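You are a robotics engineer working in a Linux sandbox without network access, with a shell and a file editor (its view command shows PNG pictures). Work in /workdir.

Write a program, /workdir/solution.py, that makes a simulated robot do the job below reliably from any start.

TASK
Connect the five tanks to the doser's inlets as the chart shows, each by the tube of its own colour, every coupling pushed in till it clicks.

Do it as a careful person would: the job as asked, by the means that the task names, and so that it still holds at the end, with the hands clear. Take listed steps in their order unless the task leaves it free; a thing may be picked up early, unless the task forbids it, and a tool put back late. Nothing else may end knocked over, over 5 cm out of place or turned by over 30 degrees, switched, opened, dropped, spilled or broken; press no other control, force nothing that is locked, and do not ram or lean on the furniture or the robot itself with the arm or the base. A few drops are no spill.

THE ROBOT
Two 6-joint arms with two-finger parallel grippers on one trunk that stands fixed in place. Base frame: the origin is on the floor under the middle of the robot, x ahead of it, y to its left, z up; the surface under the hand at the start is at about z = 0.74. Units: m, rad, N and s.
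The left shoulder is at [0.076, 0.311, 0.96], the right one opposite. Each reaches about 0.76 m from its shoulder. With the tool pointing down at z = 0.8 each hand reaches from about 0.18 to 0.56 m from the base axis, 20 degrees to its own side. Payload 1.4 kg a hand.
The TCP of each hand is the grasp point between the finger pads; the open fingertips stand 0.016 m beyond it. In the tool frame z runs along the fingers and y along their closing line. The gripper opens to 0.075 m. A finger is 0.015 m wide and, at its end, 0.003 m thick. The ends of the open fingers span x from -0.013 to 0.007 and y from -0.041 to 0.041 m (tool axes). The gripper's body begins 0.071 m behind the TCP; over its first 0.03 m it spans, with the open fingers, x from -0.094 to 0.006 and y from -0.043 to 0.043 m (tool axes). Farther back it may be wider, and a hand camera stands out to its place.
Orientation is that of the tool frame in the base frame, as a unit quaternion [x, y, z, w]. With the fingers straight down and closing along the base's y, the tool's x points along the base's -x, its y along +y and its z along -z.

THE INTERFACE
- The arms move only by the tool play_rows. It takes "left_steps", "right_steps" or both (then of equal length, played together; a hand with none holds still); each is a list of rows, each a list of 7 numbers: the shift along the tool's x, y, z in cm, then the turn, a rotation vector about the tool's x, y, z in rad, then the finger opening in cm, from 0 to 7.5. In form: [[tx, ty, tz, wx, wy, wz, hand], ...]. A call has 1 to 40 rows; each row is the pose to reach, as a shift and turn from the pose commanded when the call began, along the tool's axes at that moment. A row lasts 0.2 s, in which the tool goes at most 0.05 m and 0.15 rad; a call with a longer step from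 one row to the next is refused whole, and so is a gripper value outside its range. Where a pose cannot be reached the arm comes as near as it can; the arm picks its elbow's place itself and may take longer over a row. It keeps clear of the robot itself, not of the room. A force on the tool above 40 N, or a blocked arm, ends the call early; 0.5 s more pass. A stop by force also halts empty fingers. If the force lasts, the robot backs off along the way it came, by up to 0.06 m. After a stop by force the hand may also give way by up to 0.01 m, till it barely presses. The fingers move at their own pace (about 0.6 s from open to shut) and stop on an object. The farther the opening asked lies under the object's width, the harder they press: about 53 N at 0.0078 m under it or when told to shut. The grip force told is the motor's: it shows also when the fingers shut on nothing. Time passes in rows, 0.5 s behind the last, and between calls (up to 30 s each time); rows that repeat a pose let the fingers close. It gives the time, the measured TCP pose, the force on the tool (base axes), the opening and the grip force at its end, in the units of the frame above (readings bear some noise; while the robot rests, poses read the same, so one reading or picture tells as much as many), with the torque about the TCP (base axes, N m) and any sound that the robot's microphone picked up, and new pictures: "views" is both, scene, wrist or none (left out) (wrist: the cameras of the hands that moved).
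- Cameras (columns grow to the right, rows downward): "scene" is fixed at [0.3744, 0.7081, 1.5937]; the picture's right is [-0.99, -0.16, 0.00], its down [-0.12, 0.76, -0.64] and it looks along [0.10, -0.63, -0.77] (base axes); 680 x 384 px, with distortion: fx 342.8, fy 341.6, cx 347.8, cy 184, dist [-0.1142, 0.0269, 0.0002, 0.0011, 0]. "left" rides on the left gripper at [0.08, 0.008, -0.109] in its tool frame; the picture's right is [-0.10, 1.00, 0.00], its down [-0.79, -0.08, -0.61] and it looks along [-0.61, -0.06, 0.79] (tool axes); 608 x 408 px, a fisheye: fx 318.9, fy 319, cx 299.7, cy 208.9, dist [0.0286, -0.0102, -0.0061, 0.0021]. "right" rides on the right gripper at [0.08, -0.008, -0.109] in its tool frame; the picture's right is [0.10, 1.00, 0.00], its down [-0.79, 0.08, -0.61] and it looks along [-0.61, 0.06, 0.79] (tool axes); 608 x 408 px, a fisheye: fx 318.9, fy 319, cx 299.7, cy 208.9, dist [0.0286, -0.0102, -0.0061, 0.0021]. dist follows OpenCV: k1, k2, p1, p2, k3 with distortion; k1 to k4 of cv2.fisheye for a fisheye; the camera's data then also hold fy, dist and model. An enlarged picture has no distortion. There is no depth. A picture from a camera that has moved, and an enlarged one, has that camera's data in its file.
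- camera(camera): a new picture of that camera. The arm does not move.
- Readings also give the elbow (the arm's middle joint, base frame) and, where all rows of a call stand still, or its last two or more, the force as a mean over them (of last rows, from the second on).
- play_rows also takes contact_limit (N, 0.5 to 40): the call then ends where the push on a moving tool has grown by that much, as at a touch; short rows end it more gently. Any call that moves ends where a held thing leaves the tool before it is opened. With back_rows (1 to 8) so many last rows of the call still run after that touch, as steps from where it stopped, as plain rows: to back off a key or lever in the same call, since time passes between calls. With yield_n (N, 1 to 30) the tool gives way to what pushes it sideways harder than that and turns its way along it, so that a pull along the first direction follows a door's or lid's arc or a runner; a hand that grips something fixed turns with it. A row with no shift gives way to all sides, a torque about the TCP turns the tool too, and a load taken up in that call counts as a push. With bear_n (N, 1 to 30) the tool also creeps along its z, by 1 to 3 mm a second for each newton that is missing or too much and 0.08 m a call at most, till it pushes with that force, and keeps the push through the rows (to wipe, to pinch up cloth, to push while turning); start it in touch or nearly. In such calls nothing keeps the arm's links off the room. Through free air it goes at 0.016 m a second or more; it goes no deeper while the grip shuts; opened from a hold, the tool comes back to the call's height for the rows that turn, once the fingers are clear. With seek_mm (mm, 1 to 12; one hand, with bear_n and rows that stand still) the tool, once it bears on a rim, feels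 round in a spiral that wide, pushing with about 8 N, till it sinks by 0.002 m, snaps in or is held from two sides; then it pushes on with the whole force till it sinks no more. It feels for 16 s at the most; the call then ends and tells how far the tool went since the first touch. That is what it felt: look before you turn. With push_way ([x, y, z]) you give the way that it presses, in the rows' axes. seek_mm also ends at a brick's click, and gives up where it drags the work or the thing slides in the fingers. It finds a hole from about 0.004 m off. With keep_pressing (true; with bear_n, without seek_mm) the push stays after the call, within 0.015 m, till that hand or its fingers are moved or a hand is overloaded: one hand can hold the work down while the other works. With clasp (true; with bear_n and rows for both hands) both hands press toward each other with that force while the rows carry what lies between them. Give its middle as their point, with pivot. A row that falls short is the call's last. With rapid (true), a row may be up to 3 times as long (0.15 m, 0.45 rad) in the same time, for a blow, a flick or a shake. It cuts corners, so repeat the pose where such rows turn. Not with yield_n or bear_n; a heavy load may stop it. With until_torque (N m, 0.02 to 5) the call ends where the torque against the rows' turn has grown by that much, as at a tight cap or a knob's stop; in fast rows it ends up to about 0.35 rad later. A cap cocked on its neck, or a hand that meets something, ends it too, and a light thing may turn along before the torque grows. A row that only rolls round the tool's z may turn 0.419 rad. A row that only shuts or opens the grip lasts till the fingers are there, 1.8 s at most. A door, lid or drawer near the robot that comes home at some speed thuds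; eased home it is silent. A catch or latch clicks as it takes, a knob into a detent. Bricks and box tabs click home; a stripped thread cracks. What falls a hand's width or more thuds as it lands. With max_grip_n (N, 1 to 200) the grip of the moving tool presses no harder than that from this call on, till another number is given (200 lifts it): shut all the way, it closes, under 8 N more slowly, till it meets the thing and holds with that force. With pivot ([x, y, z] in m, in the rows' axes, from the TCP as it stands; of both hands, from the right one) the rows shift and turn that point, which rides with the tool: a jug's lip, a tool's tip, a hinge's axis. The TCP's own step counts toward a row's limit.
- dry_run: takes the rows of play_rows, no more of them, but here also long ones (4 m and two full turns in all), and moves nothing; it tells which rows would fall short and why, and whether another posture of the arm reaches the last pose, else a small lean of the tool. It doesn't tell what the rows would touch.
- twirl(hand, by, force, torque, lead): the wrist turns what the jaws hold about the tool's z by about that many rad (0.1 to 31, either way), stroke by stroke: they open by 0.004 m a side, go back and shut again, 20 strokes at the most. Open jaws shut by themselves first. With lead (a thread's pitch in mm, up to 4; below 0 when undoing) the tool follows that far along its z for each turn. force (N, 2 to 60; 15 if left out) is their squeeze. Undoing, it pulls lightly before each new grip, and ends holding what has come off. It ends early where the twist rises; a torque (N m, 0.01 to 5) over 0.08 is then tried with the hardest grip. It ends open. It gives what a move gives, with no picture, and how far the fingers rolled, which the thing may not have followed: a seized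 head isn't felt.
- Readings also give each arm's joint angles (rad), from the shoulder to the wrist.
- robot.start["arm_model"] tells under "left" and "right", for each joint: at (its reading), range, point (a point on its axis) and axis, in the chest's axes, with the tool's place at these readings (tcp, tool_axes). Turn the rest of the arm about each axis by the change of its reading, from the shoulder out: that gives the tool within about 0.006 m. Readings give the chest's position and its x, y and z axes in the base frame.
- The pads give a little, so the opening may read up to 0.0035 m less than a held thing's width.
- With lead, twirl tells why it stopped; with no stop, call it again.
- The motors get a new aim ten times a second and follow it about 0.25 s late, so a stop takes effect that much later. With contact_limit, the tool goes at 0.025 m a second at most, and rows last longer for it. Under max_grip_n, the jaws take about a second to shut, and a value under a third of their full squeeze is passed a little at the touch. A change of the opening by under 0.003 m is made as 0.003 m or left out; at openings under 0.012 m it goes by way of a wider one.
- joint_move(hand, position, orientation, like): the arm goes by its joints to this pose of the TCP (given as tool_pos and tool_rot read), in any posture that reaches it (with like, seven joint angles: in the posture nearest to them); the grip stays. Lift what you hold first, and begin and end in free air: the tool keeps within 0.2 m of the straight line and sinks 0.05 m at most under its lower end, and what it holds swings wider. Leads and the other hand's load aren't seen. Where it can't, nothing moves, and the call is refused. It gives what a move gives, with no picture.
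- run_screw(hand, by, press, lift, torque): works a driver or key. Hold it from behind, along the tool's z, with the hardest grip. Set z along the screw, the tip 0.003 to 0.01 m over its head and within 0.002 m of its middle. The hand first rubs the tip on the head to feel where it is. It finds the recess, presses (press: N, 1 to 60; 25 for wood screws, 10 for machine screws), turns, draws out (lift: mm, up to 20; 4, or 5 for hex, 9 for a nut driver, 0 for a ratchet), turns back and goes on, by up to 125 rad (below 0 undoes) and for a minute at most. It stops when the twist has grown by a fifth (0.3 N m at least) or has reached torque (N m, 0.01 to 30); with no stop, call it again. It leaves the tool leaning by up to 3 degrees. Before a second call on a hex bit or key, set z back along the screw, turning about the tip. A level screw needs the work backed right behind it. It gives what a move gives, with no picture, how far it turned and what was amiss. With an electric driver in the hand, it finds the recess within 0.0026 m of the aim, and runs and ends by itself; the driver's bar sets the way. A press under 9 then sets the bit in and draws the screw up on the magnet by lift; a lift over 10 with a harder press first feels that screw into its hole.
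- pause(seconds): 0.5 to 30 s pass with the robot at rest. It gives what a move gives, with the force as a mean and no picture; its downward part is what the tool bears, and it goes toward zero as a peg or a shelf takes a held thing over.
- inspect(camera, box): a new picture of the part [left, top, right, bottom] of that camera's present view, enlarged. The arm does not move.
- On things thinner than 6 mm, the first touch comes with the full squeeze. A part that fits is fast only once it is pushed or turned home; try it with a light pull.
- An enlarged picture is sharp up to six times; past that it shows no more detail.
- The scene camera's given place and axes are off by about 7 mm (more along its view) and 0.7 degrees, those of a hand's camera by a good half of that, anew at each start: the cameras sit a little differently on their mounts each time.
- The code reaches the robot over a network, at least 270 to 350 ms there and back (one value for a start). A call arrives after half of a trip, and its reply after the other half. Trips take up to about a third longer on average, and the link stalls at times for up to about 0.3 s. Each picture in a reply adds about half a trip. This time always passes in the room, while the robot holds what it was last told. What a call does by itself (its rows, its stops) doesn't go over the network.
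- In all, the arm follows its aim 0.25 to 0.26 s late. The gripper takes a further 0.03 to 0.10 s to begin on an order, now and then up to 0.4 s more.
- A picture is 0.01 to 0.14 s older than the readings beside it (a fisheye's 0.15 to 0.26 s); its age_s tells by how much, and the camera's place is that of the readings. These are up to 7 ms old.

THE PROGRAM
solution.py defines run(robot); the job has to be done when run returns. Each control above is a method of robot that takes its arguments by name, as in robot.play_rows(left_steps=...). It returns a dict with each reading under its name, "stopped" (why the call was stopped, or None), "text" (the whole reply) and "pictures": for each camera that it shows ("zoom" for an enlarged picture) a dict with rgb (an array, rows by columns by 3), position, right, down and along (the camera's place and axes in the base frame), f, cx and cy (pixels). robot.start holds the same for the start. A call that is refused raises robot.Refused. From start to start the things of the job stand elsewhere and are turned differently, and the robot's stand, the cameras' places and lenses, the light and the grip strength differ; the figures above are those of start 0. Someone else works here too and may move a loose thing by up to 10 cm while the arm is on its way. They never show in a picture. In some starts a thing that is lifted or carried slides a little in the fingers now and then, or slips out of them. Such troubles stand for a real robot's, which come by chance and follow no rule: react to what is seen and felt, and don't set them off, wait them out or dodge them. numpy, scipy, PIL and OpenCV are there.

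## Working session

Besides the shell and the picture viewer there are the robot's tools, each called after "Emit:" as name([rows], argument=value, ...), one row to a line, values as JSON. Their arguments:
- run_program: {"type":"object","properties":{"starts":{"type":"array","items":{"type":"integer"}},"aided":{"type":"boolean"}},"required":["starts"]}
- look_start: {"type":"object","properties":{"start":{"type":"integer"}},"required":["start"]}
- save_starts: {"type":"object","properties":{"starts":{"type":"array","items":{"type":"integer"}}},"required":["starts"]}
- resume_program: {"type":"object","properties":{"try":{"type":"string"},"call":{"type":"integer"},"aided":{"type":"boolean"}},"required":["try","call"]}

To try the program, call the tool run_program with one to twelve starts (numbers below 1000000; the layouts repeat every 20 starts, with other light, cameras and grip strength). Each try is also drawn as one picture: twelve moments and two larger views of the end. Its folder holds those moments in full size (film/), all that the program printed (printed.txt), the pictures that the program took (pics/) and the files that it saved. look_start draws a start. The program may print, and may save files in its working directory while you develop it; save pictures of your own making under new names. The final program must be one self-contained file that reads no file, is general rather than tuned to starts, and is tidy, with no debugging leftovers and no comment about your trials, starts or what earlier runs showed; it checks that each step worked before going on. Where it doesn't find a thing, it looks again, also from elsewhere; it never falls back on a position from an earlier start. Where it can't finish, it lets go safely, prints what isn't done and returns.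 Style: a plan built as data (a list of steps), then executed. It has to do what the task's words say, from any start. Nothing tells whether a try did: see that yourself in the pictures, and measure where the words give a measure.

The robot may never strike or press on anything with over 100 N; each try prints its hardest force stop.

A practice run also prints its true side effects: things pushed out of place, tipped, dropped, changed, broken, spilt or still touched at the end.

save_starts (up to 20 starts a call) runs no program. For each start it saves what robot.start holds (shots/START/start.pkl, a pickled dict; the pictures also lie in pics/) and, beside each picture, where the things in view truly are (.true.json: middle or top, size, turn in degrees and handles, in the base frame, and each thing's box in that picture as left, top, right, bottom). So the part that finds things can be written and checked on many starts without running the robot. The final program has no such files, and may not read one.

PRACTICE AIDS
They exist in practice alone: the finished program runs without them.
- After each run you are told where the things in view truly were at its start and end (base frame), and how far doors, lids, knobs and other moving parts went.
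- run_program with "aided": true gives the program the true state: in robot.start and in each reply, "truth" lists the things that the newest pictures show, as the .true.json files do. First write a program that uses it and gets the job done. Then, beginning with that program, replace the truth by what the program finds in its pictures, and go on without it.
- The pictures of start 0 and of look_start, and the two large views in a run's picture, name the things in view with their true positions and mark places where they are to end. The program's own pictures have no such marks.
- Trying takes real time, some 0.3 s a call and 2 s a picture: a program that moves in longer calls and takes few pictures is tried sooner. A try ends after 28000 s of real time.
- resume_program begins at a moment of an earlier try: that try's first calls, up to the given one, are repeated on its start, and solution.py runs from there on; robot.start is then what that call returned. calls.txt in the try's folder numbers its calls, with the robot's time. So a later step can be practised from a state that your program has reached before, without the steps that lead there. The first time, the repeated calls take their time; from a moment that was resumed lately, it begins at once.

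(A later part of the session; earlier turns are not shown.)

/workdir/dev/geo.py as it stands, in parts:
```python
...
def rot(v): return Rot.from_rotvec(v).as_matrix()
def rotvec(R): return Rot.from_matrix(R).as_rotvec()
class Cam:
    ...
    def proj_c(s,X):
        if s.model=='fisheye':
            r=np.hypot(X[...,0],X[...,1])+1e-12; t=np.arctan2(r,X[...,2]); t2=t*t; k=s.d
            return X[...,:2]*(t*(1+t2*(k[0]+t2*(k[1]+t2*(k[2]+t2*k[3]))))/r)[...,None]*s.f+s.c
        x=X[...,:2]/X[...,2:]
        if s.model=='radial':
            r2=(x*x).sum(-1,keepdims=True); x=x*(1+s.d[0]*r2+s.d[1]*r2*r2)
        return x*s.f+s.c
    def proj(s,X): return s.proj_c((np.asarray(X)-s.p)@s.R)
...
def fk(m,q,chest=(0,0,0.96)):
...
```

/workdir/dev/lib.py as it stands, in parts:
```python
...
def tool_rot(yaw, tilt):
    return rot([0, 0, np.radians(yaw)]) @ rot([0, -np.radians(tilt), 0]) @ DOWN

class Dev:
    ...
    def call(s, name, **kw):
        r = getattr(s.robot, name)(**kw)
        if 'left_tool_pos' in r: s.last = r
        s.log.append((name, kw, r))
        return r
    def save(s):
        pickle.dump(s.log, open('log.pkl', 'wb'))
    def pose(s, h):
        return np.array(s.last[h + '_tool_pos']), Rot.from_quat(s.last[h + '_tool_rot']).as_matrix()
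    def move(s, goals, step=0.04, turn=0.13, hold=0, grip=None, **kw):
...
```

Emit:
run_program(starts=[0,5,13], aided=true)

```text
start 0: the program ran to its end; ended at 133 s after 68 calls; force stops 0; side effects: none; picture: runs/004_start0/film.png
truly, at the start (base frame, m): green tube middle [0.478, -0.095, 0.743]; green coupling middle [0.483, 0.198, 0.747], turned -1.0 degrees; green coupling middle [0.471, -0.388, 0.747], turned -1.0 degrees; yellow tube middle [0.446, 0.011, 0.744]; yellow coupling middle [0.467, 0.302, 0.747], turned -2.0 degrees; yellow coupling middle [0.407, -0.279, 0.747], turned -6.0 degrees; blue tube middle [0.382, -0.088, 0.743]; blue coupling middle [0.33, 0.195, 0.747], turned 24.0 degrees; blue coupling middle [0.388, -0.38, 0.747], turned 3.0 degrees; red tube middle [0.438, -0.001, 0.743]; red coupling middle [0.409, 0.287, 0.747], turned -1.0 degrees; red coupling middle [0.454, -0.287, 0.747], turned -10.0 degrees; purple tube middle [0.382, 0.16, 0.744]; purple coupling middle [0.421, 0.45, 0.747], turned -7.0 degrees; purple coupling middle [0.348, -0.13, 0.747], turned -4.0 degrees
truly, at the end (base frame, m): green tube middle [0.478, -0.095, 0.743]; green coupling middle [0.483, 0.198, 0.747], turned -1.0 degrees; green coupling middle [0.471, -0.388, 0.747], turned -1.0 degrees; yellow tube middle [0.446, 0.011, 0.744]; yellow coupling middle [0.467, 0.302, 0.747], turned -2.0 degrees; yellow coupling middle [0.407, -0.279, 0.747], turned -6.0 degrees; blue tube middle [0.382, -0.088, 0.743]; blue coupling middle [0.33, 0.195, 0.747], turned 24.0 degrees; blue coupling middle [0.388, -0.38, 0.747], turned 3.0 degrees; red tube middle [0.438, -0.001, 0.743]; red coupling middle [0.409, 0.287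, 0.747], turned -1.0 degrees; red coupling middle [0.454, -0.287, 0.747], turned -10.0 degrees; purple tube middle [0.382, 0.16, 0.744]; purple coupling middle [0.421, 0.45, 0.747], turned -7.0 degrees; purple coupling middle [0.348, -0.13, 0.747], turned -4.0 degrees

start 5: the program ran to its end; ended at 132 s after 68 calls; force stops 0; side effects: none; picture: runs/004_start5/film.png
truly, at the start (base frame, m): green tube middle [0.351, 0.08, 0.743]; green coupling middle [0.337, 0.373, 0.747], turned 0.0 degrees; green coupling middle [0.366, -0.213, 0.747], turned 3.0 degrees; yellow tube middle [0.41, 0.154, 0.743]; yellow coupling middle [0.402, 0.447, 0.747], turned 2.0 degrees; yellow coupling middle [0.418, -0.139, 0.747], turned 2.0 degrees; blue tube middle [0.274, 0.134, 0.743]; blue coupling middle [0.278, 0.427, 0.747], turned -1.0 degrees; blue coupling middle [0.268, -0.159, 0.747], turned -1.0 degrees; red tube middle [0.365, 0.186, 0.743]; red coupling middle [0.348, 0.479, 0.747], turned 3.0 degrees; red coupling middle [0.378, -0.107, 0.747], turned 3.0 degrees; purple tube middle [0.316, 0.164, 0.743]; purple coupling middle [0.314, 0.457, 0.747], turned 0.0 degrees; purple coupling middle [0.318, -0.129, 0.747], turned 0.0 degrees; filter column middle [0.338, -0.679, 0.782], turned -180.0 degrees
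truly, at the end (base frame, m): green tube middle [0.351, 0.08, 0.743]; green coupling middle [0.337, 0.373, 0.747], turned 0.0 degrees; green coupling middle [0.366, -0.213, 0.747], turned 3.0 degrees; yellow tube middle [0.41, 0.154, 0.743]; yellow coupling middle [0.402, 0.447, 0.747], turned 2.0 degrees; yellow coupling middle [0.418, -0.139, 0.747], turned 2.0 degrees; blue tube middle [0.274, 0.134, 0.743]; blue coupling middle [0.278, 0.427, 0.747], turned -1.0 degrees; red tube middle [0.365, 0.186, 0.743]; red coupling middle [0.348, 0.479, 0.747], turned 3.0 degrees; red coupling middle [0.378, -0.107, 0.747], turned 3.0 degrees; purple tube middle [0.316, 0.164, 0.743]; purple coupling middle [0.314, 0.457, 0.747], turned 0.0 degrees

start 13: the program ran to its end; ended at 137 s after 68 calls; force stops 0; side effects: none; picture: runs/004_start13/film.png
truly, at the start (base frame, m): green tube middle [0.398, -0.051, 0.745]; green coupling middle [0.416, 0.241, 0.748], turned 3.0 degrees; green coupling middle [0.369, -0.342, 0.747], turned -2.0 degrees; yellow tube middle [0.481, -0.065, 0.743]; yellow coupling middle [0.465, 0.228, 0.747], turned 3.0 degrees; yellow coupling middle [0.497, -0.358, 0.747], turned 3.0 degrees; blue tube middle [0.323, -0.003, 0.743]; blue coupling middle [0.331, 0.29, 0.747], turned -2.0 degrees; blue coupling middle [0.314, -0.296, 0.747], turned -2.0 degrees; red tube middle [0.423, 0.086, 0.743]; red coupling middle [0.436, 0.379, 0.747], turned -2.0 degrees; red coupling middle [0.41, -0.206, 0.747], turned -2.0 degrees; purple tube middle [0.375, 0.125, 0.743]; purple coupling middle [0.395, 0.417, 0.747], turned -2.0 degrees; purple coupling middle [0.368, -0.167, 0.747], turned 1.0 degrees
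truly, at the end (base frame, m): green tube middle [0.398, -0.051, 0.745]; green coupling middle [0.416, 0.241, 0.748], turned 3.0 degrees; green coupling middle [0.369, -0.342, 0.747], turned -2.0 degrees; yellow tube middle [0.481, -0.065, 0.743]; yellow coupling middle [0.465, 0.228, 0.747], turned 3.0 degrees; yellow coupling middle [0.497, -0.358, 0.747], turned 3.0 degrees; blue tube middle [0.323, -0.003, 0.743]; blue coupling middle [0.331, 0.29, 0.747], turned -2.0 degrees; blue coupling middle [0.314, -0.296, 0.747], turned -2.0 degrees; red tube middle [0.423, 0.086, 0.743]; red coupling middle [0.436, 0.379, 0.747], turned -2.0 degrees; red coupling middle [0.41, -0.206, 0.747], turned -2.0 degrees; purple tube middle [0.375, 0.125, 0.743]; purple coupling middle [0.395, 0.417, 0.747], turned -2.0 degrees; purple coupling middle [0.368, -0.167, 0.747], turned 1.0 degrees
```

```bash
ls /workdir/runs
```

```text
002_start1
003_start0
004_start0
004_start13
004_start5
```

```bash
cd /workdir; cat > dev/off.py <<'EOF'
from geo import *
HUE={'red':5,'yellow':46,'green':132,'blue':218,'purple':285}
def colour_masks(rgb):
    hsv=cv2.cvtColor(cv2.GaussianBlur(rgb,(0,0),0.7).astype(np.float32)/255,cv2.COLOR_RGB2HSV)
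    H,S,V=hsv[...,0],hsv[...,1],hsv[...,2]
    tol={'red':14,'yellow':10,'green':30,'blue':18,'purple':28}; smin={'red':.5,'yellow':.48,'green':.33,'blue':.33,'purple':.28}
    return {c:(np.abs((H-h+180)%360-180)<tol[c])&(S>smin[c])&(V>0.2) for c,h in HUE.items()}
def sleeves_top(cam,z=0.7475):
    xs=np.arange(0.2,0.56,0.001);ys=np.arange(-0.5,0.7,0.001)
    G=np.stack(np.broadcast_arrays(xs[:,None],ys[None],z),-1); uv=cam.proj(G).astype(np.float32)
    out=[]
    for c,m in colour_masks(cam.rgb).items():
        t=cv2.remap(m.astype(np.float32),uv[...,0],uv[...,1],cv2.INTER_LINEAR)>0.5
        o=cv2.morphologyEx(t.astype(np.uint8),cv2.MORPH_OPEN,cv2.getStructuringElement(2,(9,9)))
        n,lab,st,ce=cv2.connectedComponentsWithStats(o)
        for k in range(1,n):
            if 330<st[k,4]<900:
                X=np.array([0.2+ce[k,1]/1000,-0.5+ce[k,0]/1000,z]); u=cam.proj(X)
                if 25<u[0]<583 and 15<u[1]<160 or (15<u[1]<250 and (25<u[0]<130 or 470<u[0]<583)): out.append((c,X,u))
    return out
def holes(rgb,k=21):
    g=cv2.GaussianBlur(rgb.astype(np.float32).mean(2),(0,0),0.6); out=[]
    for k in (9,15,23):
      bg=cv2.morphologyEx(g,cv2.MORPH_CLOSE,cv2.getStructuringElement(2,(k,k))); r=1-g/(bg+1)
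      n,lab,st,ce=cv2.connectedComponentsWithStats((r>0.28).astype(np.uint8))
      for i in range(1,n):
        if not 8<st[i,4]<300: continue
        y,x=np.nonzero(lab==i); w=r[y,x]-0.2; C=np.cov(np.c_[x,y].T,bias=True)+np.eye(2)/12; e=np.linalg.eigvalsh(C)
        if st[i,4]/(4*np.pi*np.sqrt(e.prod()))>0.95 and e[0]/e[1]>0.25:
            u=np.array([(x*w).sum(),(y*w).sum()])/w.sum()
            if all(np.linalg.norm(u-o)>3 for o in out): out.append(u)
    return np.array(out).reshape(-1,2)
def true_sleeves(truth):
    out=[]
    T=[t for t in truth if 'coupling' in t['name']]
    for t in T:
        c=t['name'].split()[0]; p=np.array(t['centre']); a=np.radians(t['yaw']); d=np.array([-np.sin(a),np.cos(a),0])
        o=[np.array(u['centre']) for u in truth if u['name']==c+' tube'][0]
        if d@(p-o)<0: d=-d
        p[2]=0.7475
        out.append((c,p,d))
    return out
def pnp(cam,X,U,w=1.0):
    X=np.array(X);U=np.array(U)
    def f(x): return np.r_[((cam.proj_c((X-cam.p-x[:3])@(rot(x[3:])@cam.R))-U)).ravel(),x[:3]/0.03*w,x[3:]/0.1*w]
    s=least_squares(f,np.zeros(6),loss='soft_l1'); return s.x,s.fun[:-6].reshape(-1,2)
EOF
cat > tmp/t2.py <<'EOF'
import sys; sys.path.insert(0,'dev')
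from off import *
np.set_printoptions(precision=1,suppress=True,linewidth=200)
for run in ('004_start0','004_start5','004_start13'):
  L=pickle.load(open(f'runs/{run}/log.pkl','rb')); TS=true_sleeves(L[0][2]['truth'])
  for h in ('left','right'):
    for i,(n,kw,r) in enumerate(L[1:10]):
        cam=Cam(r['pictures'][h]); X=[];U=[]
        for c,P,u in sleeves_top(cam):
            t=min((t for t in TS if t[0]==c),key=lambda t:np.linalg.norm(t[1]-P))
            if np.linalg.norm(t[1]-P)<0.07: X.append(t[1]-0.002*t[2]);U.append(u)
        if len(X)>=6:
            x,res=pnp(cam,X,U); print(run,h,i,len(X),x[:3]*1000,np.degrees(x[3:]),np.abs(res).mean().round(2))
EOF
python3 tmp/t2.py; python3 - <<'EOF'
import pickle,numpy as np
np.set_printoptions(precision=1,suppress=True,linewidth=200)
L=pickle.load(open('/workdir/runs/004_start0/log.pkl','rb'))
for h in ('left','right'):
  P=np.array([r[h+'_tool_pos'] for n,k,r in L[30:67]])*1000
  P0=np.array([430,250,820]) if h=='left' else np.array([430,-130,820])
  print((P-P0).T)
EOF
```

```text
004_start0 right 0 9 [-9.9  3.4  1.4] [ 1.7 -3.  -2.8] 2.73
004_start0 right 4 7 [-10.5   3.2   1.5] [ 2.  -2.8 -2.9] 0.21
004_start0 right 6 9 [-11.4   4.9   2.9] [ 2.7 -2.5 -2.5] 2.95
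004_start5 left 0 6 [-13.1   8.2 -18.3] [-0.1 -5.5 -3.2] 0.24
004_start5 left 4 6 [ -8.2   7.  -17.2] [-0.7 -5.  -2.9] 0.26
004_start5 left 6 6 [ -8.    5.6 -14. ] [-0.3 -4.6 -2.8] 0.14
004_start13 right 0 7 [ 0.9 -6.9 -3.1] [-0.3  2.8  3.3] 0.17
004_start13 right 4 7 [ 5.9 -9.6 -3.1] [-1.   3.2  3.2] 0.29
004_start13 right 6 6 [  2.6 -10.5  -4.8] [-1.6  3.3  3.4] 0.21
004_start13 right 7 6 [-1.2 -4.9 -2.5] [-0.1  2.6  3.3] 0.27
[[ 2.   1.   0.5  2.2  4.1  4.2  4.1  3.7  1.3 -1.6 -2.7 -2.7 -2.6 -2.6 -2.5 -2.1 -1.8 -1.7 -2.  -2.  -2.  -2.4 -2.6 -2.4 -2.2 -2.  -2.6 -3.5 -3.8 -3.7 -3.6 -3.  -1.4 -0.8  0.   0.   0.1]
 [ 3.2  3.   2.9  2.8  2.6  2.8  2.5  2.2  2.4  3.3  3.2  2.2  2.2  3.3  4.1  6.7  7.9  7.4  6.2  5.2  2.2 -0.4 -3.6 -2.6 -1.5 -1.4 -1.2 -1.2 -1.2 -1.2 -1.2 -1.3 -1.3 -1.7 -1.6 -1.5 -1.5]
 [ 3.1  0.6 -0.7 -0.7  0.1  0.2  0.2  0.  -1.7 -3.8 -2.5 -2.7 -2.6 -2.6 -2.5 -2.4 -2.3 -2.3 -2.3 -2.3 -2.1 -2.2 -1.9 -2.2 -1.9 -1.8 -1.9 -2.1 -0.1  0.   0.1  0.4  0.7  0.1 -1.1 -1.1 -1.1]]
[[ 4.9  4.7  4.7  4.5  4.3  4.2  3.9  2.   0.4 -2.9 -4.8 -4.8 -4.5 -4.7 -4.2 -3.5 -1.4 -1.3 -0.8 -0.5 -2.3 -2.4 -2.  -2.1 -2.8 -2.6 -2.3 -3.4 -3.3 -3.2 -3.3 -2.5 -0.9  0.2  1.3  1.3  1.2]
 [-1.4 -1.4 -1.7 -2.1 -3.  -2.3 -1.5 -2.3 -2.3 -2.1 -1.7 -1.8 -2.2 -1.5  0.6  2.6  6.6  6.   4.6  4.   1.2 -1.8 -3.  -2.8 -1.1 -1.2 -1.7 -1.8 -2.1 -2.1 -1.7 -1.2 -0.8  0.2  0.7  0.7  0.7]
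 [ 6.1  4.6  3.8  2.7  1.1  1.1  1.4 -0.3 -1.4 -3.5 -4.5 -4.6 -4.5 -4.4 -3.7 -2.5 -0.4 -0.2 -0.2 -0.2 -2.2 -3.  -3.3 -3.3 -3.  -2.8 -2.7 -2.2 -0.3 -0.3 -0.2  0.2  0.7  1.3  1.3  1.2  1.2]]
```

```bash
cd /workdir; cat > tmp/t3.py <<'EOF'
import sys; sys.path.insert(0,'dev')
from off import *
import itertools
np.set_printoptions(precision=1,suppress=True,linewidth=200)
def rows(cam,U,z=0.785):
    if len(U)<4: return []
    d=cam.ray(U); P=cam.p+d*((z-cam.p[2])/d[:,2])[:,None]
    ok=(d[:,2]<0)&(P[:,0]>.38)&(P[:,0]<.75); P=P[ok];U=U[ok]; out=[]
    for i,j in itertools.permutations(range(len(P)),2):
        v=(P[j]-P[i])/4
        if not(0.03<-v[1]<0.075 and abs(v[0])<0.02): continue
        Pc=P; idx=[np.argmin(np.linalg.norm(P-(P[i]+k*v),axis=1)) for k in range(5)]
        e=max(np.linalg.norm(P[idx[k]]-P[i]-k*v) for k in range(5))
        if e<0.006: out.append((e,P[idx],U[idx]))
    return out
D={}
for run in ('004_start0','004_start5','004_start13'):
  L=pickle.load(open(f'runs/{run}/log.pkl','rb')); TS=true_sleeves(L[0][2]['truth'])
  for h in ('left','right'):
    V=[]
    for i,(n,kw,r) in enumerate(L[:67]):
        cam=Cam(r['pictures'][h]); H=holes(cam.rgb); S=sleeves_top(cam); R=rows(cam,H); cam.rgb=None
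        V.append(dict(cam=cam,q=np.array(r[h+'_joint angles']),H=H,S=S,R=R,p=np.array(r[h+'_tool_pos']),Rt=Rot.from_quat(r[h+'_tool_rot']).as_matrix()))
        if i in(3,10,12,14,30): print(run,h,i,[(P[2]*1000,np.linalg.norm(P[0]-P[4])*250) for e,P,U in R])
    D[run,h]=dict(V=V,TS=TS,M=L[0][2]['arm_model'][h])
pickle.dump(D,open('tmp/D.pkl','wb'))
EOF
python3 tmp/t3.py
```

```text
004_start0 left 3 []
004_start0 left 10 [(array([483.4, 221.2, 785. ]), np.float64(45.98308123014455))]
004_start0 left 12 [(array([455.3, 240. , 785. ]), np.float64(40.819870779351604))]
004_start0 left 14 []
004_start0 left 30 [(array([481.1, 223.5, 785. ]), np.float64(44.47824555723883))]
004_start0 right 3 []
004_start0 right 10 [(array([ 495.2, -118. ,  785. ]), np.float64(46.664101943604045))]
004_start0 right 12 []
004_start0 right 14 [(array([ 484.7, -124.8,  785. ]), np.float64(43.42620204310357))]
004_start0 right 30 [(array([ 488.9, -118.3,  785. ]), np.float64(44.07057199575567))]
004_start5 left 3 [(array([438.1, 314.3, 785. ]), np.float64(50.930463387756845))]
004_start5 left 10 [(array([437.2, 309.3, 785. ]), np.float64(48.86770009185582))]
004_start5 left 12 [(array([430.2, 313.6, 785. ]), np.float64(47.10684098056611))]
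004_start5 left 14 [(array([446.4, 311.3, 785. ]), np.float64(51.77318655454452))]
004_start5 left 30 [(array([441.7, 309.7, 785. ]), np.float64(49.204606066634156))]
004_start5 right 3 [(array([461.2,  -0.3, 785. ]), np.float64(52.934589293228726))]
004_start5 right 10 [(array([461.6,  -4.8, 785. ]), np.float64(53.72259588394844))]
004_start5 right 12 [(array([479.1,  12.8, 785. ]), np.float64(57.901325099036335))]
004_start5 right 14 []
004_start5 right 30 []
004_start13 left 3 []
004_start13 left 10 [(array([548.9, 203.6, 785. ]), np.float64(62.25069177100216))]
004_start13 left 12 []
004_start13 left 14 []
004_start13 left 30 []
004_start13 right 3 []
004_start13 right 10 []
004_start13 right 12 []
004_start13 right 14 []
004_start13 right 30 []
```

```bash
cd /workdir; cat > tmp/t4.py <<'EOF'
import sys; sys.path.insert(0,'dev')
from off import *
import itertools
np.set_printoptions(precision=1,suppress=True,linewidth=200)
D=pickle.load(open('tmp/D.pkl','rb'))
def rows(cam,U):
    if len(U)<5: return []
    d=cam.ray(U); out=[]
    for i,j in itertools.permutations(range(len(U)),2):
        if d[i,1]-d[j,1]<0.2: continue
        n=np.cross(d[i],d[j]); n/=np.linalg.norm(n)
        on=np.nonzero(np.abs(d@n)<0.004)[0]
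        if len(on)<5: continue
        for m in on:
            ab=np.linalg.lstsq(np.c_[d[i],d[j]],d[m],rcond=None)[0]
            if ab.min()<0.1: continue
            A,B=d[i]*ab[0],d[j]*ab[1]; s=0.2/np.linalg.norm(A-B); P=(A+(B-A)*np.arange(5)[:,None]/4)*s
            u=cam.proj(P+cam.p); dist=np.linalg.norm(u[:,None]-U[None],axis=2); idx=dist.argmin(1)
            W=P+cam.p
            if dist.min(1).max()<1.0 and abs(W[2,2]-0.785)<0.04 and abs(W[0,2]-W[4,2])<.04 and W[2,0]>0.4 and abs(W[0,0]-W[4,0])<0.05: out.append((W,U[idx]))
    return out
def truecam(M,q,cam,p,Rt,x,extra=None):
    dq=np.insert(x[:6],2,0)
    if extra is not None: dq=dq+extra
    p1,R1,_,_=fk(M,q+dq); p0,R0,_,_=fk(M,q)
    mp=Rt.T@(cam.p-p); mR=Rt.T@cam.R
    R=R1@R0.T@Rt
    return p1-p0+p+R@(mp+x[6:9]), R@rot(x[9:12])@mR
if __name__=='__main__':
  for run in ('004_start0','004_start5','004_start13'):
    obs=[]
    for hi,h in enumerate(('left','right')):
        d=D[run,h]
        for i,v in enumerate(d['V']):
            v['R']=rows(v['cam'],v['H']); v['S2']=[]
            for c,P,u in v['S']:
                t=min((t for t in d['TS'] if t[0]==c),key=lambda t:np.linalg.norm(t[1]-P))
                if np.linalg.norm(t[1]-P)<0.05: v['S2'].append((t[1]-0.002*t[2],u))
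            if i<32: obs.append((hi,d['M'],v))
    def sock(x,k):
        g=x[24+5*k:29+5*k]; return np.array([g[0],g[1],g[3]])+np.outer(2-np.arange(5),[-np.sin(g[2]),np.cos(g[2]),0])*g[4]
    def f(x,show=False):
        out=[]
        for hi,M,v in obs:
            p,R=truecam(M,v['q'],v['cam'],v['p'],v['Rt'],x[12*hi:12*hi+12]); X=[s[0] for s in v['S2']];U=[s[1] for s in v['S2']]
            for W,u in v['R']: X+=list(sock(x,int(W[2,1]<0.12)));U+=list(u)
            v['X']=X;v['U']=U
            if X: out.append((v['cam'].proj_c((np.array(X)-p)@R)-U).ravel())
        pr=np.tile([.05]*6+[.004]*3+[.007]*3,2)
        return np.r_[np.concatenate(out),x[:24]/pr]
    x0=np.r_[np.zeros(24),.5,.25,0,.785,.05,.5,-.1,0,.785,.05]
    s=least_squares(f,x0,loss='soft_l1',x_scale=0.01); x=s.x; f(x)
    print(run,len(s.fun),'res',np.percentile(np.abs(s.fun),[50,90]).round(2).tolist())
    for hi in range(2): print('  dq',np.degrees(x[12*hi:12*hi+6]),'mount',x[12*hi+6:12*hi+9]*1000,np.degrees(x[12*hi+9:12*hi+12]))
    print('  ',x[24:].reshape(2,5)*[1000,1000,57.3,1000,1000])
    D[run]=x
  pickle.dump(D,open('tmp/D2.pkl','wb'))
EOF
time python3 tmp/t4.py
```

```text
004_start0 692 res [0.75, 2.07]
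  dq [-0.2 -1.6  1.9 -3.2 -0.8 -0.8] mount [ 5.5  1.5 -7.4] [ 0.3 -0.7  0. ]
  dq [-0.  -0.1  0.8 -2.3 -0.4  2.7] mount [  4.4  -6.1 -13.2] [-0.7 -0.4  0.1]
   [[ 507.5  215.7    0.2  786.7   52.2]
 [ 509.1 -115.4   -0.2  785.4   50.5]]
004_start5 548 res [0.88, 2.36]
  dq [-0.  -2.   2.5 -3.9 -0.2 -2.8] mount [3.1 4.1 7. ] [ 0.1 -0.6 -0. ]
  dq [-1.  -0.   0.   0.6  0.4  0.8] mount [ 1.2  5.1 -0.9] [ 0.3 -0.2 -0.1]
   [[456.9 317.3   0.1 785.4  51.5]
 [456.2 -15.9  -0.5 790.   50.2]]
004_start13 572 res [1.17, 3.69]
  dq [ 0.5  1.8 -1.6  1.9  1.6 -0.3] mount [ 1.9  2.  -0. ] [ 0.4  0.2 -0. ]
  dq [-0.9  1.6 -1.4  2.1 -0.9 -4.4] mount [2.3 4.6 2.2] [ 0.1  0.7 -0.1]
   [[ 511.8  211.7   -0.8  784.9   54. ]
 [ 510.9 -112.6    0.5  786.7   51.9]]
real	0m45.670s
user	0m51.888s
sys	0m0.062s
```

```bash
cd /workdir; cat > tmp/t5.py <<'EOF'
import sys; sys.path.insert(0,'dev'); sys.path.insert(0,'tmp')
from t4 import *
D=pickle.load(open('tmp/D2.pkl','rb'))
for run,h in (('004_start0','left'),('004_start0','right'),('004_start5','left')):
    x=D[run]; hi=int(h=='right'); d=D[run,h]; g=x[24+5*hi:29+5*hi]
    S=np.array([g[0],g[1],g[3]])+np.outer(2-np.arange(5),[-np.sin(g[2]),np.cos(g[2]),0])*g[4]
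    rows_=[]
    for i in range(30,67):
        v=d['V'][i]; p,R=truecam(d['M'],v['q'],v['cam'],v['p'],v['Rt'],x[12*hi:12*hi+12])
        u=v['cam'].proj_c((S-p)@R); dist=np.linalg.norm(u[:,None]-v['H'][None],axis=2); e=v['H'][dist.argmin(1)]-u
        rows_.append(np.r_[e[2],(e[0]-e[4])[1],(e[0]-e[4])[0],(v['q']-d['V'][30]['q'])[[0,1,3,4,5,6]]*1000])
    print(run,h); print(np.array2string(np.array(rows_).T,max_line_width=300,formatter={'float':lambda v:f'{v:5.1f}'}))
EOF
python3 tmp/t5.py
```

```text
004_start0 left
[[ -1.1  -0.8  -0.8  -0.4  -0.3   0.0  -0.2  -0.8  -0.4  -0.3  -1.0  -0.9  -0.8   1.1   2.4   2.2   2.2   1.2  -0.7  -0.5  -0.2   0.1   0.3   2.0   3.3   3.5   3.3   2.7   3.2   3.0   3.0   2.6   2.6   1.7   2.6   2.8   2.7]
 [  0.2   0.7   0.9   1.0   1.1   1.2   1.0   1.2   0.9   0.8   1.2   1.0   0.9   0.9   0.8   1.0   1.0   1.0   1.1   1.1   1.0   0.9   1.0   0.7   0.9   0.8   0.7   0.8   1.0   1.0   1.2   0.7   0.6   0.7   0.3   0.3   0.3]
 [ -1.0  -1.0  -1.3  -1.1  -1.0  -1.1  -1.1  -1.0  -1.2  -2.2  -1.8  -1.7  -1.7  -1.8  -1.9   3.9   3.9   4.0   4.1  -2.1  -0.9  -0.8  -0.8  -1.0  -1.1  -1.3  -1.0  -1.1  -1.0  -1.1  -1.1  -1.1  -1.2  -1.1  -1.1  -1.0  -1.0]
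 [ -0.1   0.0   0.0   0.2   0.3   0.3   0.3   0.3   0.4   2.0   1.3   1.1   1.0   0.7   0.7 -70.7 -71.2 -71.2 -70.9   1.9   0.1   0.2   0.2   0.1   0.4   0.4   0.5   0.3   0.2   0.2   0.2   0.2   0.4   0.2   0.3   0.4   0.4]
 [  0.0   1.0   1.0   1.0   0.0   0.0   1.0   1.0   1.0   1.0   1.0   5.0   5.0   1.0  -2.0 -11.0 -14.0 -13.0  -9.0  -6.0   1.0   8.0  15.0  14.0  10.0  10.0  10.0  10.0  10.0  10.0  10.0  10.0  10.0  10.0  10.0  10.0   8.0]
 [  0.0   7.0  12.0  15.0  17.0  17.0  17.0  17.0  17.0  15.0   8.0   8.0   8.0   8.0   8.0   8.0   8.0   8.0   8.0   8.0   8.0   8.0   8.0   8.0   8.0   8.0   8.0   7.0   1.0   1.0   1.0   1.0   1.0   5.0  12.0  10.0  10.0]
 [  0.0   0.0   0.0  -5.0 -12.0 -12.0 -12.0 -11.0  -4.0   5.0  10.0  10.0   9.0   9.0   9.0   9.0   9.0   9.0   9.0   9.0   9.0   9.0   9.0   9.0   7.0   7.0   7.0   5.0   3.0   3.0   3.0   3.0   3.0   3.0   3.0   3.0   3.0]
 [  0.0   0.0   0.0   0.0   0.0   0.0   0.0   0.0  -1.0  -1.0  -1.0  -1.0  -1.0  -1.0  -1.0  -1.0  -3.0  -3.0  -3.0  -3.0  -3.0  -3.0  -3.0  -3.0  -3.0  -3.0   0.0   7.0  16.0  16.0  16.0  13.0   6.0   0.0  -5.0  -5.0  -7.0]
 [  0.0   0.0   0.0   0.0  -2.0  -2.0  -2.0  -2.0  -2.0  -2.0  -2.0  -2.0  -2.0  -3.0  -7.0  -9.0 -12.0 -12.0 -10.0 -10.0 -10.0 -10.0 -10.0 -10.0 -10.0 -10.0 -10.0 -10.0 -10.0 -10.0 -10.0 -10.0 -10.0 -10.0 -10.0 -10.0 -10.0]
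 [  0.0   0.0  -2.0   0.0  -2.0  -3.0  -3.0  -3.0  -3.0  -3.0  -3.0  -3.0  -3.0  -5.0  -9.0 -14.0 -17.0 -17.0 -17.0 -16.0 -10.0  -7.0   0.0   0.0  -2.0  -2.0  -2.0  -2.0  -2.0  -2.0  -2.0  -2.0  -2.0  -2.0  -2.0  -2.0  -2.0]]
004_start0 right
[[  1.2   0.9   0.2  -0.1  -1.9  -0.7   0.7   0.9   0.8   0.7   0.5   0.2  -0.6   0.5   0.7   0.5   0.9  -1.2  -2.9  -3.0  -2.8  -2.7  -2.3  -1.9   0.1  -0.0  -1.0  -0.2  -0.4  -0.7  -0.2   0.1  -0.3  -0.3  -0.4  -0.4  -0.5]
 [  0.9   0.7   0.8   1.1   1.6   1.5   1.0   1.1   1.2   1.5   1.5   1.5   1.6   1.4   1.4   1.2   1.1   1.4   1.7   1.7   1.6   1.8   1.7   1.6   1.7   1.7   1.9   1.7   1.7   1.7   1.3   1.3   1.6   0.8   1.1   1.1   1.2]
 [  0.5   0.5   0.5   0.8   0.8   0.7   0.5   0.7   0.7   0.8   0.9   0.8   0.9   0.9   0.8   0.5   0.5   0.7   0.8   0.7   1.1   0.9   0.9   1.0   0.6   0.6   0.7   0.7   0.7   0.7   0.7   0.6   0.9   0.6   0.7   0.6   0.6]
 [  0.0  -0.1  -0.2  -0.7  -0.8  -0.6  -0.3  -0.4  -0.2  -0.4  -0.6  -0.7  -0.8  -0.7  -0.7  -0.7  -0.7  -1.1  -1.2  -1.1  -1.2  -1.1  -1.0  -1.1  -0.5  -0.5  -0.8  -0.7  -0.8  -0.8  -0.6  -0.6  -0.9  -0.6  -0.3  -0.3  -0.2]
 [  0.0   0.0  -2.0  -2.0  -4.0  -2.0   0.0   0.0   1.0   5.0   8.0   8.0   7.0  10.0  12.0  17.0  22.0  21.0  17.0  15.0  12.0   5.0   3.0   3.0   7.0   7.0   5.0   7.0   7.0   5.0   7.0   7.0   7.0   7.0   7.0   7.0   7.0]
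 [  0.0   6.0   7.0  11.0  14.0  14.0  14.0  14.0  14.0  13.0  13.0  13.0  13.0  13.0  13.0  13.0  14.0  13.0  13.0  13.0  13.0  13.0  13.0  13.0  13.0  13.0  13.0   9.0   6.0   6.0   6.0   6.0   6.0   6.0   7.0   7.0   7.0]
 [  0.0   0.0   0.0  -2.0  -2.0  -2.0  -2.0   4.0   9.0  18.0  23.0  23.0  23.0  23.0  19.0  16.0   5.0   5.0   7.0   7.0  14.0  18.0  19.0  19.0  18.0  18.0  18.0  18.0  12.0  12.0  11.0  11.0  11.0  12.0  12.0  12.0  12.0]
 [  0.0  -2.0  -2.0  -2.0   0.0  -2.0  -2.0  -3.0  -3.0  -7.0  -7.0  -7.0  -7.0  -7.0  -7.0  -7.0  -5.0  -7.0  -7.0  -7.0  -7.0  -7.0  -8.0  -7.0  -7.0  -7.0  -7.0   2.0  12.0  12.0  12.0   7.0   0.0  -7.0 -14.0 -14.0 -14.0]
 [  0.0   0.0   0.0  -2.0  -5.0  -4.0  -4.0  -4.0  -4.0  -4.0  -4.0  -4.0  -4.0  -4.0  -4.0  -4.0  -4.0  -4.0  -4.0  -4.0  -4.0  -4.0  -5.0  -5.0  -4.0  -4.0  -5.0  -5.0  -5.0  -5.0  -5.0  -5.0  -5.0  -5.0  -5.0  -5.0  -5.0]
 [  0.0  -1.0  -1.0  -1.0  -5.0  -5.0  -5.0  -5.0  -5.0  -3.0  -1.0  -1.0  -1.0  -1.0   2.0   6.0  11.0   9.0   9.0   9.0   6.0   2.0  -1.0  -1.0   0.0   0.0   0.0   0.0  -1.0   0.0   0.0   0.0   0.0   0.0   0.0   0.0   0.0]]
004_start5 left
[[ -0.5  -0.0  -0.2   0.7   1.0   0.5   0.4   0.2  -0.4  -0.1  -0.2  -0.1   0.2   2.4   3.5   3.1   3.1   1.9  -0.2   0.2   0.3   0.5   0.6   2.0   4.3   4.4   4.2   3.5   3.4   3.9   3.9   1.9   3.5   3.0   3.8   4.0   3.3]
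 [ -0.1  -0.2  -0.1   0.1   0.3   0.3   0.2  -0.1  -0.2  -0.2   0.7   0.3   0.3  -0.4  -0.5  -0.1  -0.7  -0.6  -0.2  -0.2  -0.3   0.0  -0.1  -0.2  -0.3  -0.3  -0.2  -0.4   0.0  -0.1  -0.2  -0.4  -0.6  -0.6  -0.9  -0.8  -0.9]
 [  0.2   0.1  -0.1  -0.1  -0.1  -0.1  -0.1  -0.1  -0.2  -0.2  -0.4  -0.4  -0.4  -0.4  -0.5  -0.6  -0.7  -0.6  -0.4  -0.2  -0.2  -0.2  -0.1   0.0  -0.2  -0.3  -0.3  -0.2  -0.3  -0.3  -0.3  -0.1   0.1   0.0   0.2   0.1   0.0]
 [ -0.5  -0.7  -0.7  -1.2  -1.3  -1.2  -0.9  -0.5  -0.6  -0.4  -0.1  -0.1  -0.2  -1.3  -1.6  -1.5  -1.1  -0.8  -0.4  -0.5  -0.4  -0.6  -0.6  -1.0  -1.8  -2.0  -1.8  -1.4  -1.1  -1.3  -1.3  -1.1  -1.3  -1.3  -1.6  -1.7  -1.5]
 [  0.0  -2.0   0.0  -2.0  -2.0  -2.0   0.0   0.0   0.0   0.0   0.0   0.0   0.0  -2.0  -5.0 -11.0 -18.0 -16.0 -12.0  -7.0  -2.0   3.0   9.0   7.0   3.0   3.0   3.0   3.0   3.0   3.0   2.0   5.0   3.0   3.0   3.0   3.0   3.0]
 [  0.0   7.0   8.0  17.0  19.0  19.0  19.0  19.0  17.0  15.0  12.0  12.0  12.0  12.0  12.0  12.0  12.0  10.0  10.0  10.0  10.0  10.0  10.0  10.0  10.0  10.0  10.0   5.0  -2.0  -2.0  -2.0  -2.0  -2.0   1.0   7.0   7.0   7.0]
 [  0.0   0.0   0.0  -2.0  -9.0  -9.0  -7.0  -4.0   3.0  12.0  19.0  19.0  17.0  17.0  17.0  17.0  21.0  21.0  21.0  21.0  21.0  21.0  21.0  21.0  21.0  21.0  21.0  21.0  21.0  21.0  19.0  19.0  19.0  19.0  21.0  21.0  21.0]
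 [  0.0   0.0   0.0   2.0   2.0   2.0   0.0  -2.0  -5.0  -5.0  -7.0  -7.0  -7.0  -7.0  -9.0  -9.0 -17.0 -17.0 -17.0 -17.0 -17.0 -17.0 -17.0 -17.0 -19.0 -19.0 -19.0 -12.0  -2.0  -2.0  -2.0  -5.0 -14.0 -23.0 -30.0 -30.0 -28.0]
 [  0.0   0.0   0.0   0.0   0.0   0.0   0.0   0.0   0.0   0.0   0.0   0.0  -2.0  -2.0  -7.0  -9.0 -14.0 -14.0 -13.0 -13.0 -13.0 -13.0 -13.0 -13.0 -13.0 -13.0 -13.0 -13.0 -13.0 -13.0 -13.0 -13.0 -13.0 -13.0 -13.0 -13.0 -13.0]
 [  0.0  -2.0  -2.0  -2.0  -4.0  -4.0  -4.0  -4.0  -4.0  -4.0  -4.0  -4.0  -4.0  -6.0 -11.0 -14.0 -21.0 -21.0 -21.0 -20.0 -16.0 -13.0  -7.0  -9.0  -9.0  -9.0  -9.0  -9.0  -9.0  -9.0  -9.0  -9.0  -9.0  -9.0  -9.0  -9.0  -9.0]]
```

```bash
cd /workdir; cat >> dev/geo.py <<'EOF'
def ik(m,p,R,q):
    q=np.array(q,float)
    for _ in range(30):
        p1,R1,ax,pt=fk(m,q); e=np.r_[p-p1,rotvec(R@R1.T)]
        if np.abs(e).max()<1e-6: break
        J=np.c_[np.cross(ax,p1-pt),ax].T
        q+=np.clip(np.linalg.lstsq(J,e,rcond=None)[0],-.3,.3)
    return q
EOF
cat > tmp/t6.py <<'EOF'
import sys; sys.path.insert(0,'dev')
from geo import *
fmt=lambda a:np.array2string(np.array(a),max_line_width=400,formatter={'float':lambda v:f'{v:3.0f}'})
for run,h in (('004_start0','left'),('004_start13','right')):
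    L=pickle.load(open(f'runs/{run}/log.pkl','rb')); s=L[0][2]; M=s['arm_model'][h]
    p=np.array(s[h+'_tool_pos']);R=Rot.from_quat(s[h+'_tool_rot']).as_matrix(); q0=np.array(s[h+'_joint angles']); E=[];Dq=[]
    for n,kw,r in L[1:67]:
        row=np.array(kw[h+'_steps'][-1]); p=p+R@row[:3]/100; R=R@rot(row[3:6]); q=np.array(r[h+'_joint angles'])
        qc=ik(M,p,R,q); E.append(qc-q); Dq.append(q-q0); q0=q
    E=np.array(E)*1000;Dq=np.array(Dq)
    print(run,h)
    for j in (0,1,3,4,5,6):
        a=E[:30,j][Dq[:30,j]>0.03];b=E[:30,j][Dq[:30,j]<-0.03]
        print(j,'big moves + %.1f sd %.1f  - %.1f sd %.1f'%(a.mean(),a.std(),b.mean(),b.std()),fmt(E[30:,j]))
EOF
python3 tmp/t6.py
```

```text
004_start0 left
0 big moves + 3.4 sd 2.9  - -2.6 sd 2.2 [  4   3   2   2   3   3   4   5   6   7   2   1  -2  -5  -2  -6  -0   2   5   5   4   3  -2  -4  -4  -4  -4  -4  -4  -4  -4  -4  -4  -4  -4  -2]
1 big moves + 8.3 sd 7.1  - -8.1 sd 10.3 [  5   6  10  14   8   1  -5 -11 -15 -14  -8  -2  -3  -4  -5  -6  -5  -4  -3  -2  -1   0  -1  -2  -8 -14 -18 -18 -12  -7  -1   5   7   6   2  -4]
3 big moves + 8.8 sd 4.8  - -15.3 sd 7.2 [ -4 -13 -16 -18  -9  -1   7   8   8  11   3  -5  -3  -2  -0   1  -0  -2  -3  -5  -6  -8  -6  -3  -6  -8  -9 -10  -7  -4  -2   1   4   7   4   1]
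4 big moves + 13.2 sd 6.0  - -9.0 sd 5.0 [ -2  -0   2   5   2  -0  -2  -4  -6  -8  -6  -4  -5  -5  -6  -5  -4  -3  -3  -2  -1   0  -1  -2   7  13  14  14   5  -3  -9 -11 -13 -17  -8   2]
5 big moves + 9.7 sd 2.5  - -10.2 sd 1.8 [-10 -11 -12 -10 -10  -9  -8  -8  -7  -7  -7  -8 -10 -10 -12 -12  -9  -7  -3   0   4   7   4   0   0   0   0   0   0   0   0   0   0   0   0   0]
6 big moves + 5.8 sd 2.5  - -6.2 sd 3.9 [ -6  -5  -7  -6  -4  -4  -3  -2  -1  -0  -1  -2  -5  -6  -7  -9  -4   2   6   5   7   5   0  -3  -3  -3  -3  -3  -3  -3  -3  -3  -3  -3  -3  -3]
004_start13 right
0 big moves + 6.3 sd 4.1  - -1.2 sd 4.3 [  4   1   1  -2   1   1   2   2   5   3   3  -0   3   3   1   0  -2  -4  -7 -10 -10 -10  -5  -2  -2  -2  -2  -3  -2  -0  -2  -2  -2  -2  -2  -3]
1 big moves + 10.9 sd 5.6  - -16.0 sd 6.1 [ 13  13  18  17  11   6   1  -5 -10 -15  -9  -5  -1   2   5   8   5   2  -1  -5  -8 -10  -7  -4  -9 -13 -16 -14  -9  -4  -2   3   9  14   9   3]
3 big moves + 5.4 sd 9.7  - -14.0 sd 10.1 [ -7 -13 -17 -20 -10  -2   4  10   5   8   0  -7 -11 -14 -12 -12  -7  -2   3   8  11  10   5   1  -2  -5  -8 -11  -8  -5  -2   1   2   3   0  -2]
4 big moves + 15.7 sd 6.0  - -5.2 sd 7.3 [ -2  -0   2   6   4  -0  -2  -4  -6  -6  -2  -0   3   6   7  10   7   4   3  -0  -3  -6  -3  -0   7  13  19  20  12   6  -2  -7 -12  -9  -1   7]
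5 big moves + 7.5 sd 3.6  - -5.2 sd 3.2 [-11 -12 -13 -13 -11 -10  -9  -9  -8  -6  -8  -7  -7  -4  -1   1  -1  -4  -7  -9 -10 -12 -10  -7  -7  -7  -7  -7  -7  -7  -7  -7  -7  -7  -7  -7]
6 big moves + 6.3 sd 4.6  - -2.5 sd 5.2 [ -5  -7  -8  -7  -5  -4  -2   0   3   4   3   0   4   4   4   3  -0  -5  -9 -10 -11  -9  -5  -1  -1  -1  -1  -1  -1  -1  -1  -1  -1  -1  -1  -1]
```

```bash
cd /workdir; cat dev/geo.py dev/lib.py > dev/lib2.py; cat >> dev/lib2.py <<'EOF'
np.set_printoptions(precision=1,suppress=True,linewidth=200)
class Dev2(Dev):
    off={'left':np.radians([-0.2,-1.6,0,1.9,-3.2,-0.8,-0.8]),'right':np.radians([0,-0.1,0,0.8,-2.3,-0.4,2.7])}
    def __init__(s,robot):
        super().__init__(robot); s.M=robot.start.get('arm_model') or pickle.load(open('/workdir/shots/0/start.pkl','rb'))['arm_model']
    def q(s,h): return np.array(s.last[h+'_joint angles'])
    def true(s,h): return fk(s.M[h],s.q(h)+s.off[h])[:2]
    def toread(s,h,p,R):
        q=ik(s.M[h],np.array(p),R,s.q(h)); return fk(s.M[h],q-s.off[h])[:2]
    def go(s,h,p,R,**kw): return s.move({h:s.toread(h,p,R)},**kw)
    def fine(s,h,p,R,n=3,**kw):
        qt=ik(s.M[h],np.array(p),R,s.q(h))-s.off[h]; band=np.array([5,13,0,12,12,9,5])/1000
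        for k in range(n):
            q=s.q(h); qc=ik(s.M[h],*s.cmd[h],q); e=qt-q; lag=qc-q
            new=np.where(np.abs(e)<0.0015,qc,qt+np.sign(e)*np.maximum(lag*np.sign(e),band*0.8))
            s.move({h:fk(s.M[h],new)[:2]},hold=1,**(kw if k==n-1 else {}))
            print('  fine',(s.true(h)[0]-p)*1000,(s.q(h)-qt)*1000)
    def rep(s,tag,h,col=None):
        r=s.last; p,R=s.true(h)
        print(tag,r['clock'],'p',p*1000,'F',r[h+'_contact_force'],'w',r[h+'_width'],r[h+'_finger_force'],'stop',r['stopped'],[l for l in r['text'].split('\n') if not l.startswith(('left','right','chest','clock'))])
        if col: print('    ',[(t['centre'],t['yaw'],t['tilt'],t['foot_top_z']) for t in r.get('truth',[]) if t['name']==col+' coupling'])
EOF
cat > dev/e3.py <<'EOF'
def run(robot):
    d = Dev2(robot); h='left'
    d.move({'left': d.toread('left',[0.33, 0.10, 0.86], tool_rot(0, 0)), 'right': d.toread('right',[0.33, -0.10, 0.88], tool_rot(90, 50))}, views='wrist', hold=2)
    d.call('inspect', camera='right', box=[170, 90, 430, 350])
    d.go(h,[0.33, 0.10, 0.86], tool_rot(0, 0),grip=1.5,hold=4)
    d.call('inspect', camera='right', box=[170, 90, 430, 350])
    d.call('inspect', camera='right', box=[260, 120, 360, 220])
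    d.go(h,[0.33, 0.13, 0.86], tool_rot(80, 0),grip=1.5,hold=2)
    d.call('inspect', camera='right', box=[170, 90, 430, 350])
    d.go(h,[0.33, 0.13, 0.86], tool_rot(80, 0),grip=7.5,hold=4)
    d.call('inspect', camera='right', box=[170, 90, 430, 350])
    d.go('right',[0.33, -0.2, 0.9], tool_rot(0, 20))
    a=np.radians(83); u=np.array([np.cos(a),np.sin(a),0]); c=np.array([0.421,0.45,0.7475])-0.002*u; R=tool_rot(83,35)
    P=c+[0,0,0.010]-0.008*u
    d.go(h,P+[0,0,0.06],R,grip=3.5,hold=2,views='wrist'); d.rep('above',h,'purple')
    d.fine(h,P+[0,0,0.02],R,views='wrist'); d.rep('near',h)
    d.call('inspect', camera=h, box=[240, 90, 360, 210])
    d.go(h,P+[0,0,-0.025],R,contact_limit=5,step=0.004,views='wrist'); d.rep('touch',h,'purple')
    d.call('inspect', camera=h, box=[240, 90, 360, 210])
    d.cmd[h]=d.pose(h)
    d.move({h:d.cmd[h]},grip=0,hold=5,views='wrist'); d.rep('shut',h,'purple')
    d.call('inspect', camera=h, box=[240, 90, 360, 210])
    d.go(h,P+[0,0,0.06],R,hold=2,views='both'); d.rep('lift',h,'purple')
    d.call('inspect', camera=h, box=[240, 90, 360, 210])
    d.go(h,[0.44,0.112,0.80],tool_rot(0,35),hold=2,views='both',step=0.025); d.rep('front',h,'purple')
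    d.fine(h,[0.45,0.112,0.795],tool_rot(0,35),views='wrist'); d.rep('front',h,'purple')
    d.call('inspect', camera=h, box=[240, 90, 360, 210])
    d.save()
EOF
cat dev/lib2.py dev/e3.py > solution.py
```

```text
(no output)
```

Emit:
run_program(starts=[0], aided=true)

```text
start 0: the program ran to its end; ended at 44 s after 26 calls; force stops 0; side effects: purple feed a is still touched; picture: runs/005_start0/film.png
truly, at the start (base frame, m): green tube middle [0.478, -0.095, 0.743]; green coupling middle [0.483, 0.198, 0.747], turned -1.0 degrees; green coupling middle [0.471, -0.388, 0.747], turned -1.0 degrees; yellow tube middle [0.446, 0.011, 0.744]; yellow coupling middle [0.467, 0.302, 0.747], turned -2.0 degrees; yellow coupling middle [0.407, -0.279, 0.747], turned -6.0 degrees; blue tube middle [0.382, -0.088, 0.743]; blue coupling middle [0.33, 0.195, 0.747], turned 24.0 degrees; blue coupling middle [0.388, -0.38, 0.747], turned 3.0 degrees; red tube middle [0.438, -0.001, 0.743]; red coupling middle [0.409, 0.287, 0.747], turned -1.0 degrees; red coupling middle [0.454, -0.287, 0.747], turned -10.0 degrees; purple tube middle [0.382, 0.16, 0.744]; purple coupling middle [0.421, 0.45, 0.747], turned -7.0 degrees; purple coupling middle [0.348, -0.13, 0.747], turned -4.0 degrees
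truly, at the end (base frame, m): green tube middle [0.478, -0.095, 0.743]; green coupling middle [0.483, 0.198, 0.747], turned -1.0 degrees; green coupling middle [0.471, -0.388, 0.747], turned -1.0 degrees; yellow tube middle [0.446, 0.011, 0.744]; yellow coupling middle [0.467, 0.302, 0.747], turned -2.0 degrees; yellow coupling middle [0.407, -0.279, 0.747], turned -6.0 degrees; blue tube middle [0.382, -0.088, 0.743]; blue coupling middle [0.33, 0.195, 0.748], turned 23.0 degrees; blue coupling middle [0.388, -0.38, 0.748], turned 3.0 degrees; red tube middle [0.438, -0.001, 0.743]; red coupling middle [0.409, 0.287, 0.747], turned -1.0 degrees; red coupling middle [0.454, -0.287, 0.747], turned -10.0 degrees; purple tube middle [0.288, -0.033, 0.738]; purple coupling middle [0.445, 0.114, 0.78], turned -90.0 degrees; purple coupling middle [0.349, -0.273, 0.748], turned 37.0 degrees
above 21.3 p [414.4 437.6 817.1] F [-1.2, -0.4, 0.0] w 0.035 0.0 stop None []
     [([0.421, 0.45, 0.747], -7.0, 90, [0.738, 0.756]), ([0.348, -0.13, 0.747], -4.0, 90, [0.738, 0.756])]
  fine [-3.4 -1.5 -2.1] [ 3.   0.8 -0.   9.4 -0.6  2.9  1.8]
  fine [-3.6 -0.4 -3.1] [-2.   3.8 -0.   7.4 -0.6 -2.1  0.8]
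  fine [2.7 0.2 0.2] [ 1.   2.8 -0.  -4.6 -5.6 -0.1 -1.2]
near 25.4 p [422.5 440.3 777.7] F [-0.1, 0.6, -0.9] w 0.035 0.0 stop None []
touch 29.2 p [426.4 441.6 757.8] F [-1.1, -0.5, 0.6] w 0.035 0.1 stop stopped in row 11 (left hand): the force on the tool changed by as much as was asked; the commanded pose now lies on the row's line, as far along as the tool got ["stopped in row 11 (left hand): the force on the tool changed by as much as was asked; the commanded pose now lies on the row's line, as far along as the tool got"]
     [([0.421, 0.45, 0.747], -7.0, 90, [0.738, 0.756]), ([0.348, -0.13, 0.747], -4.0, 90, [0.738, 0.756])]
shut 32.0 p [424.5 441.2 757.7] F [-0.9, 1.2, -0.4] w 0.0133 52.8 stop None []
     [([0.42, 0.45, 0.747], -7.0, 90, [0.738, 0.756]), ([0.348, -0.131, 0.748], -3.0, 90, [0.739, 0.756])]
lift 34.3 p [414.  439.5 810. ] F [-0.6, 0.3, -1.0] w 0.0133 52.7 stop None []
     [([0.409, 0.447, 0.8], -7.0, 89, [0.791, 0.809]), ([0.348, -0.131, 0.748], -5.0, 90, [0.739, 0.756])]
front 39.2 p [435.5 114.8 799.3] F [-1.3, 1.3, -0.1] w 0.0133 53.7 stop None []
     [([0.438, 0.114, 0.788], -89.0, 89, [0.779, 0.797]), ([0.35, -0.273, 0.748], 35.0, 90, [0.737, 0.758])]
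  fine [ 1.7 -3.4 -0. ] [  1.6  10.   -0.  -20.3  14.8  -8.2   2.2]
  fine [ 3.4 -2.5 -0.2] [ -0.4   8.   -0.   -8.3 -10.2  -4.2  -0.8]
  fine [-6.7  3.5 -3.4] [-0.4 -0.  -0.   3.7 26.8 -3.2 -2.8]
front 43.2 p [443.3 115.5 791.6] F [-0.7, 0.3, -0.8] w 0.0133 53.4 stop None []
     [([0.445, 0.114, 0.78], -90.0, 88, [0.77, 0.789]), ([0.349, -0.273, 0.748], 37.0, 89, [0.737, 0.758])]
```

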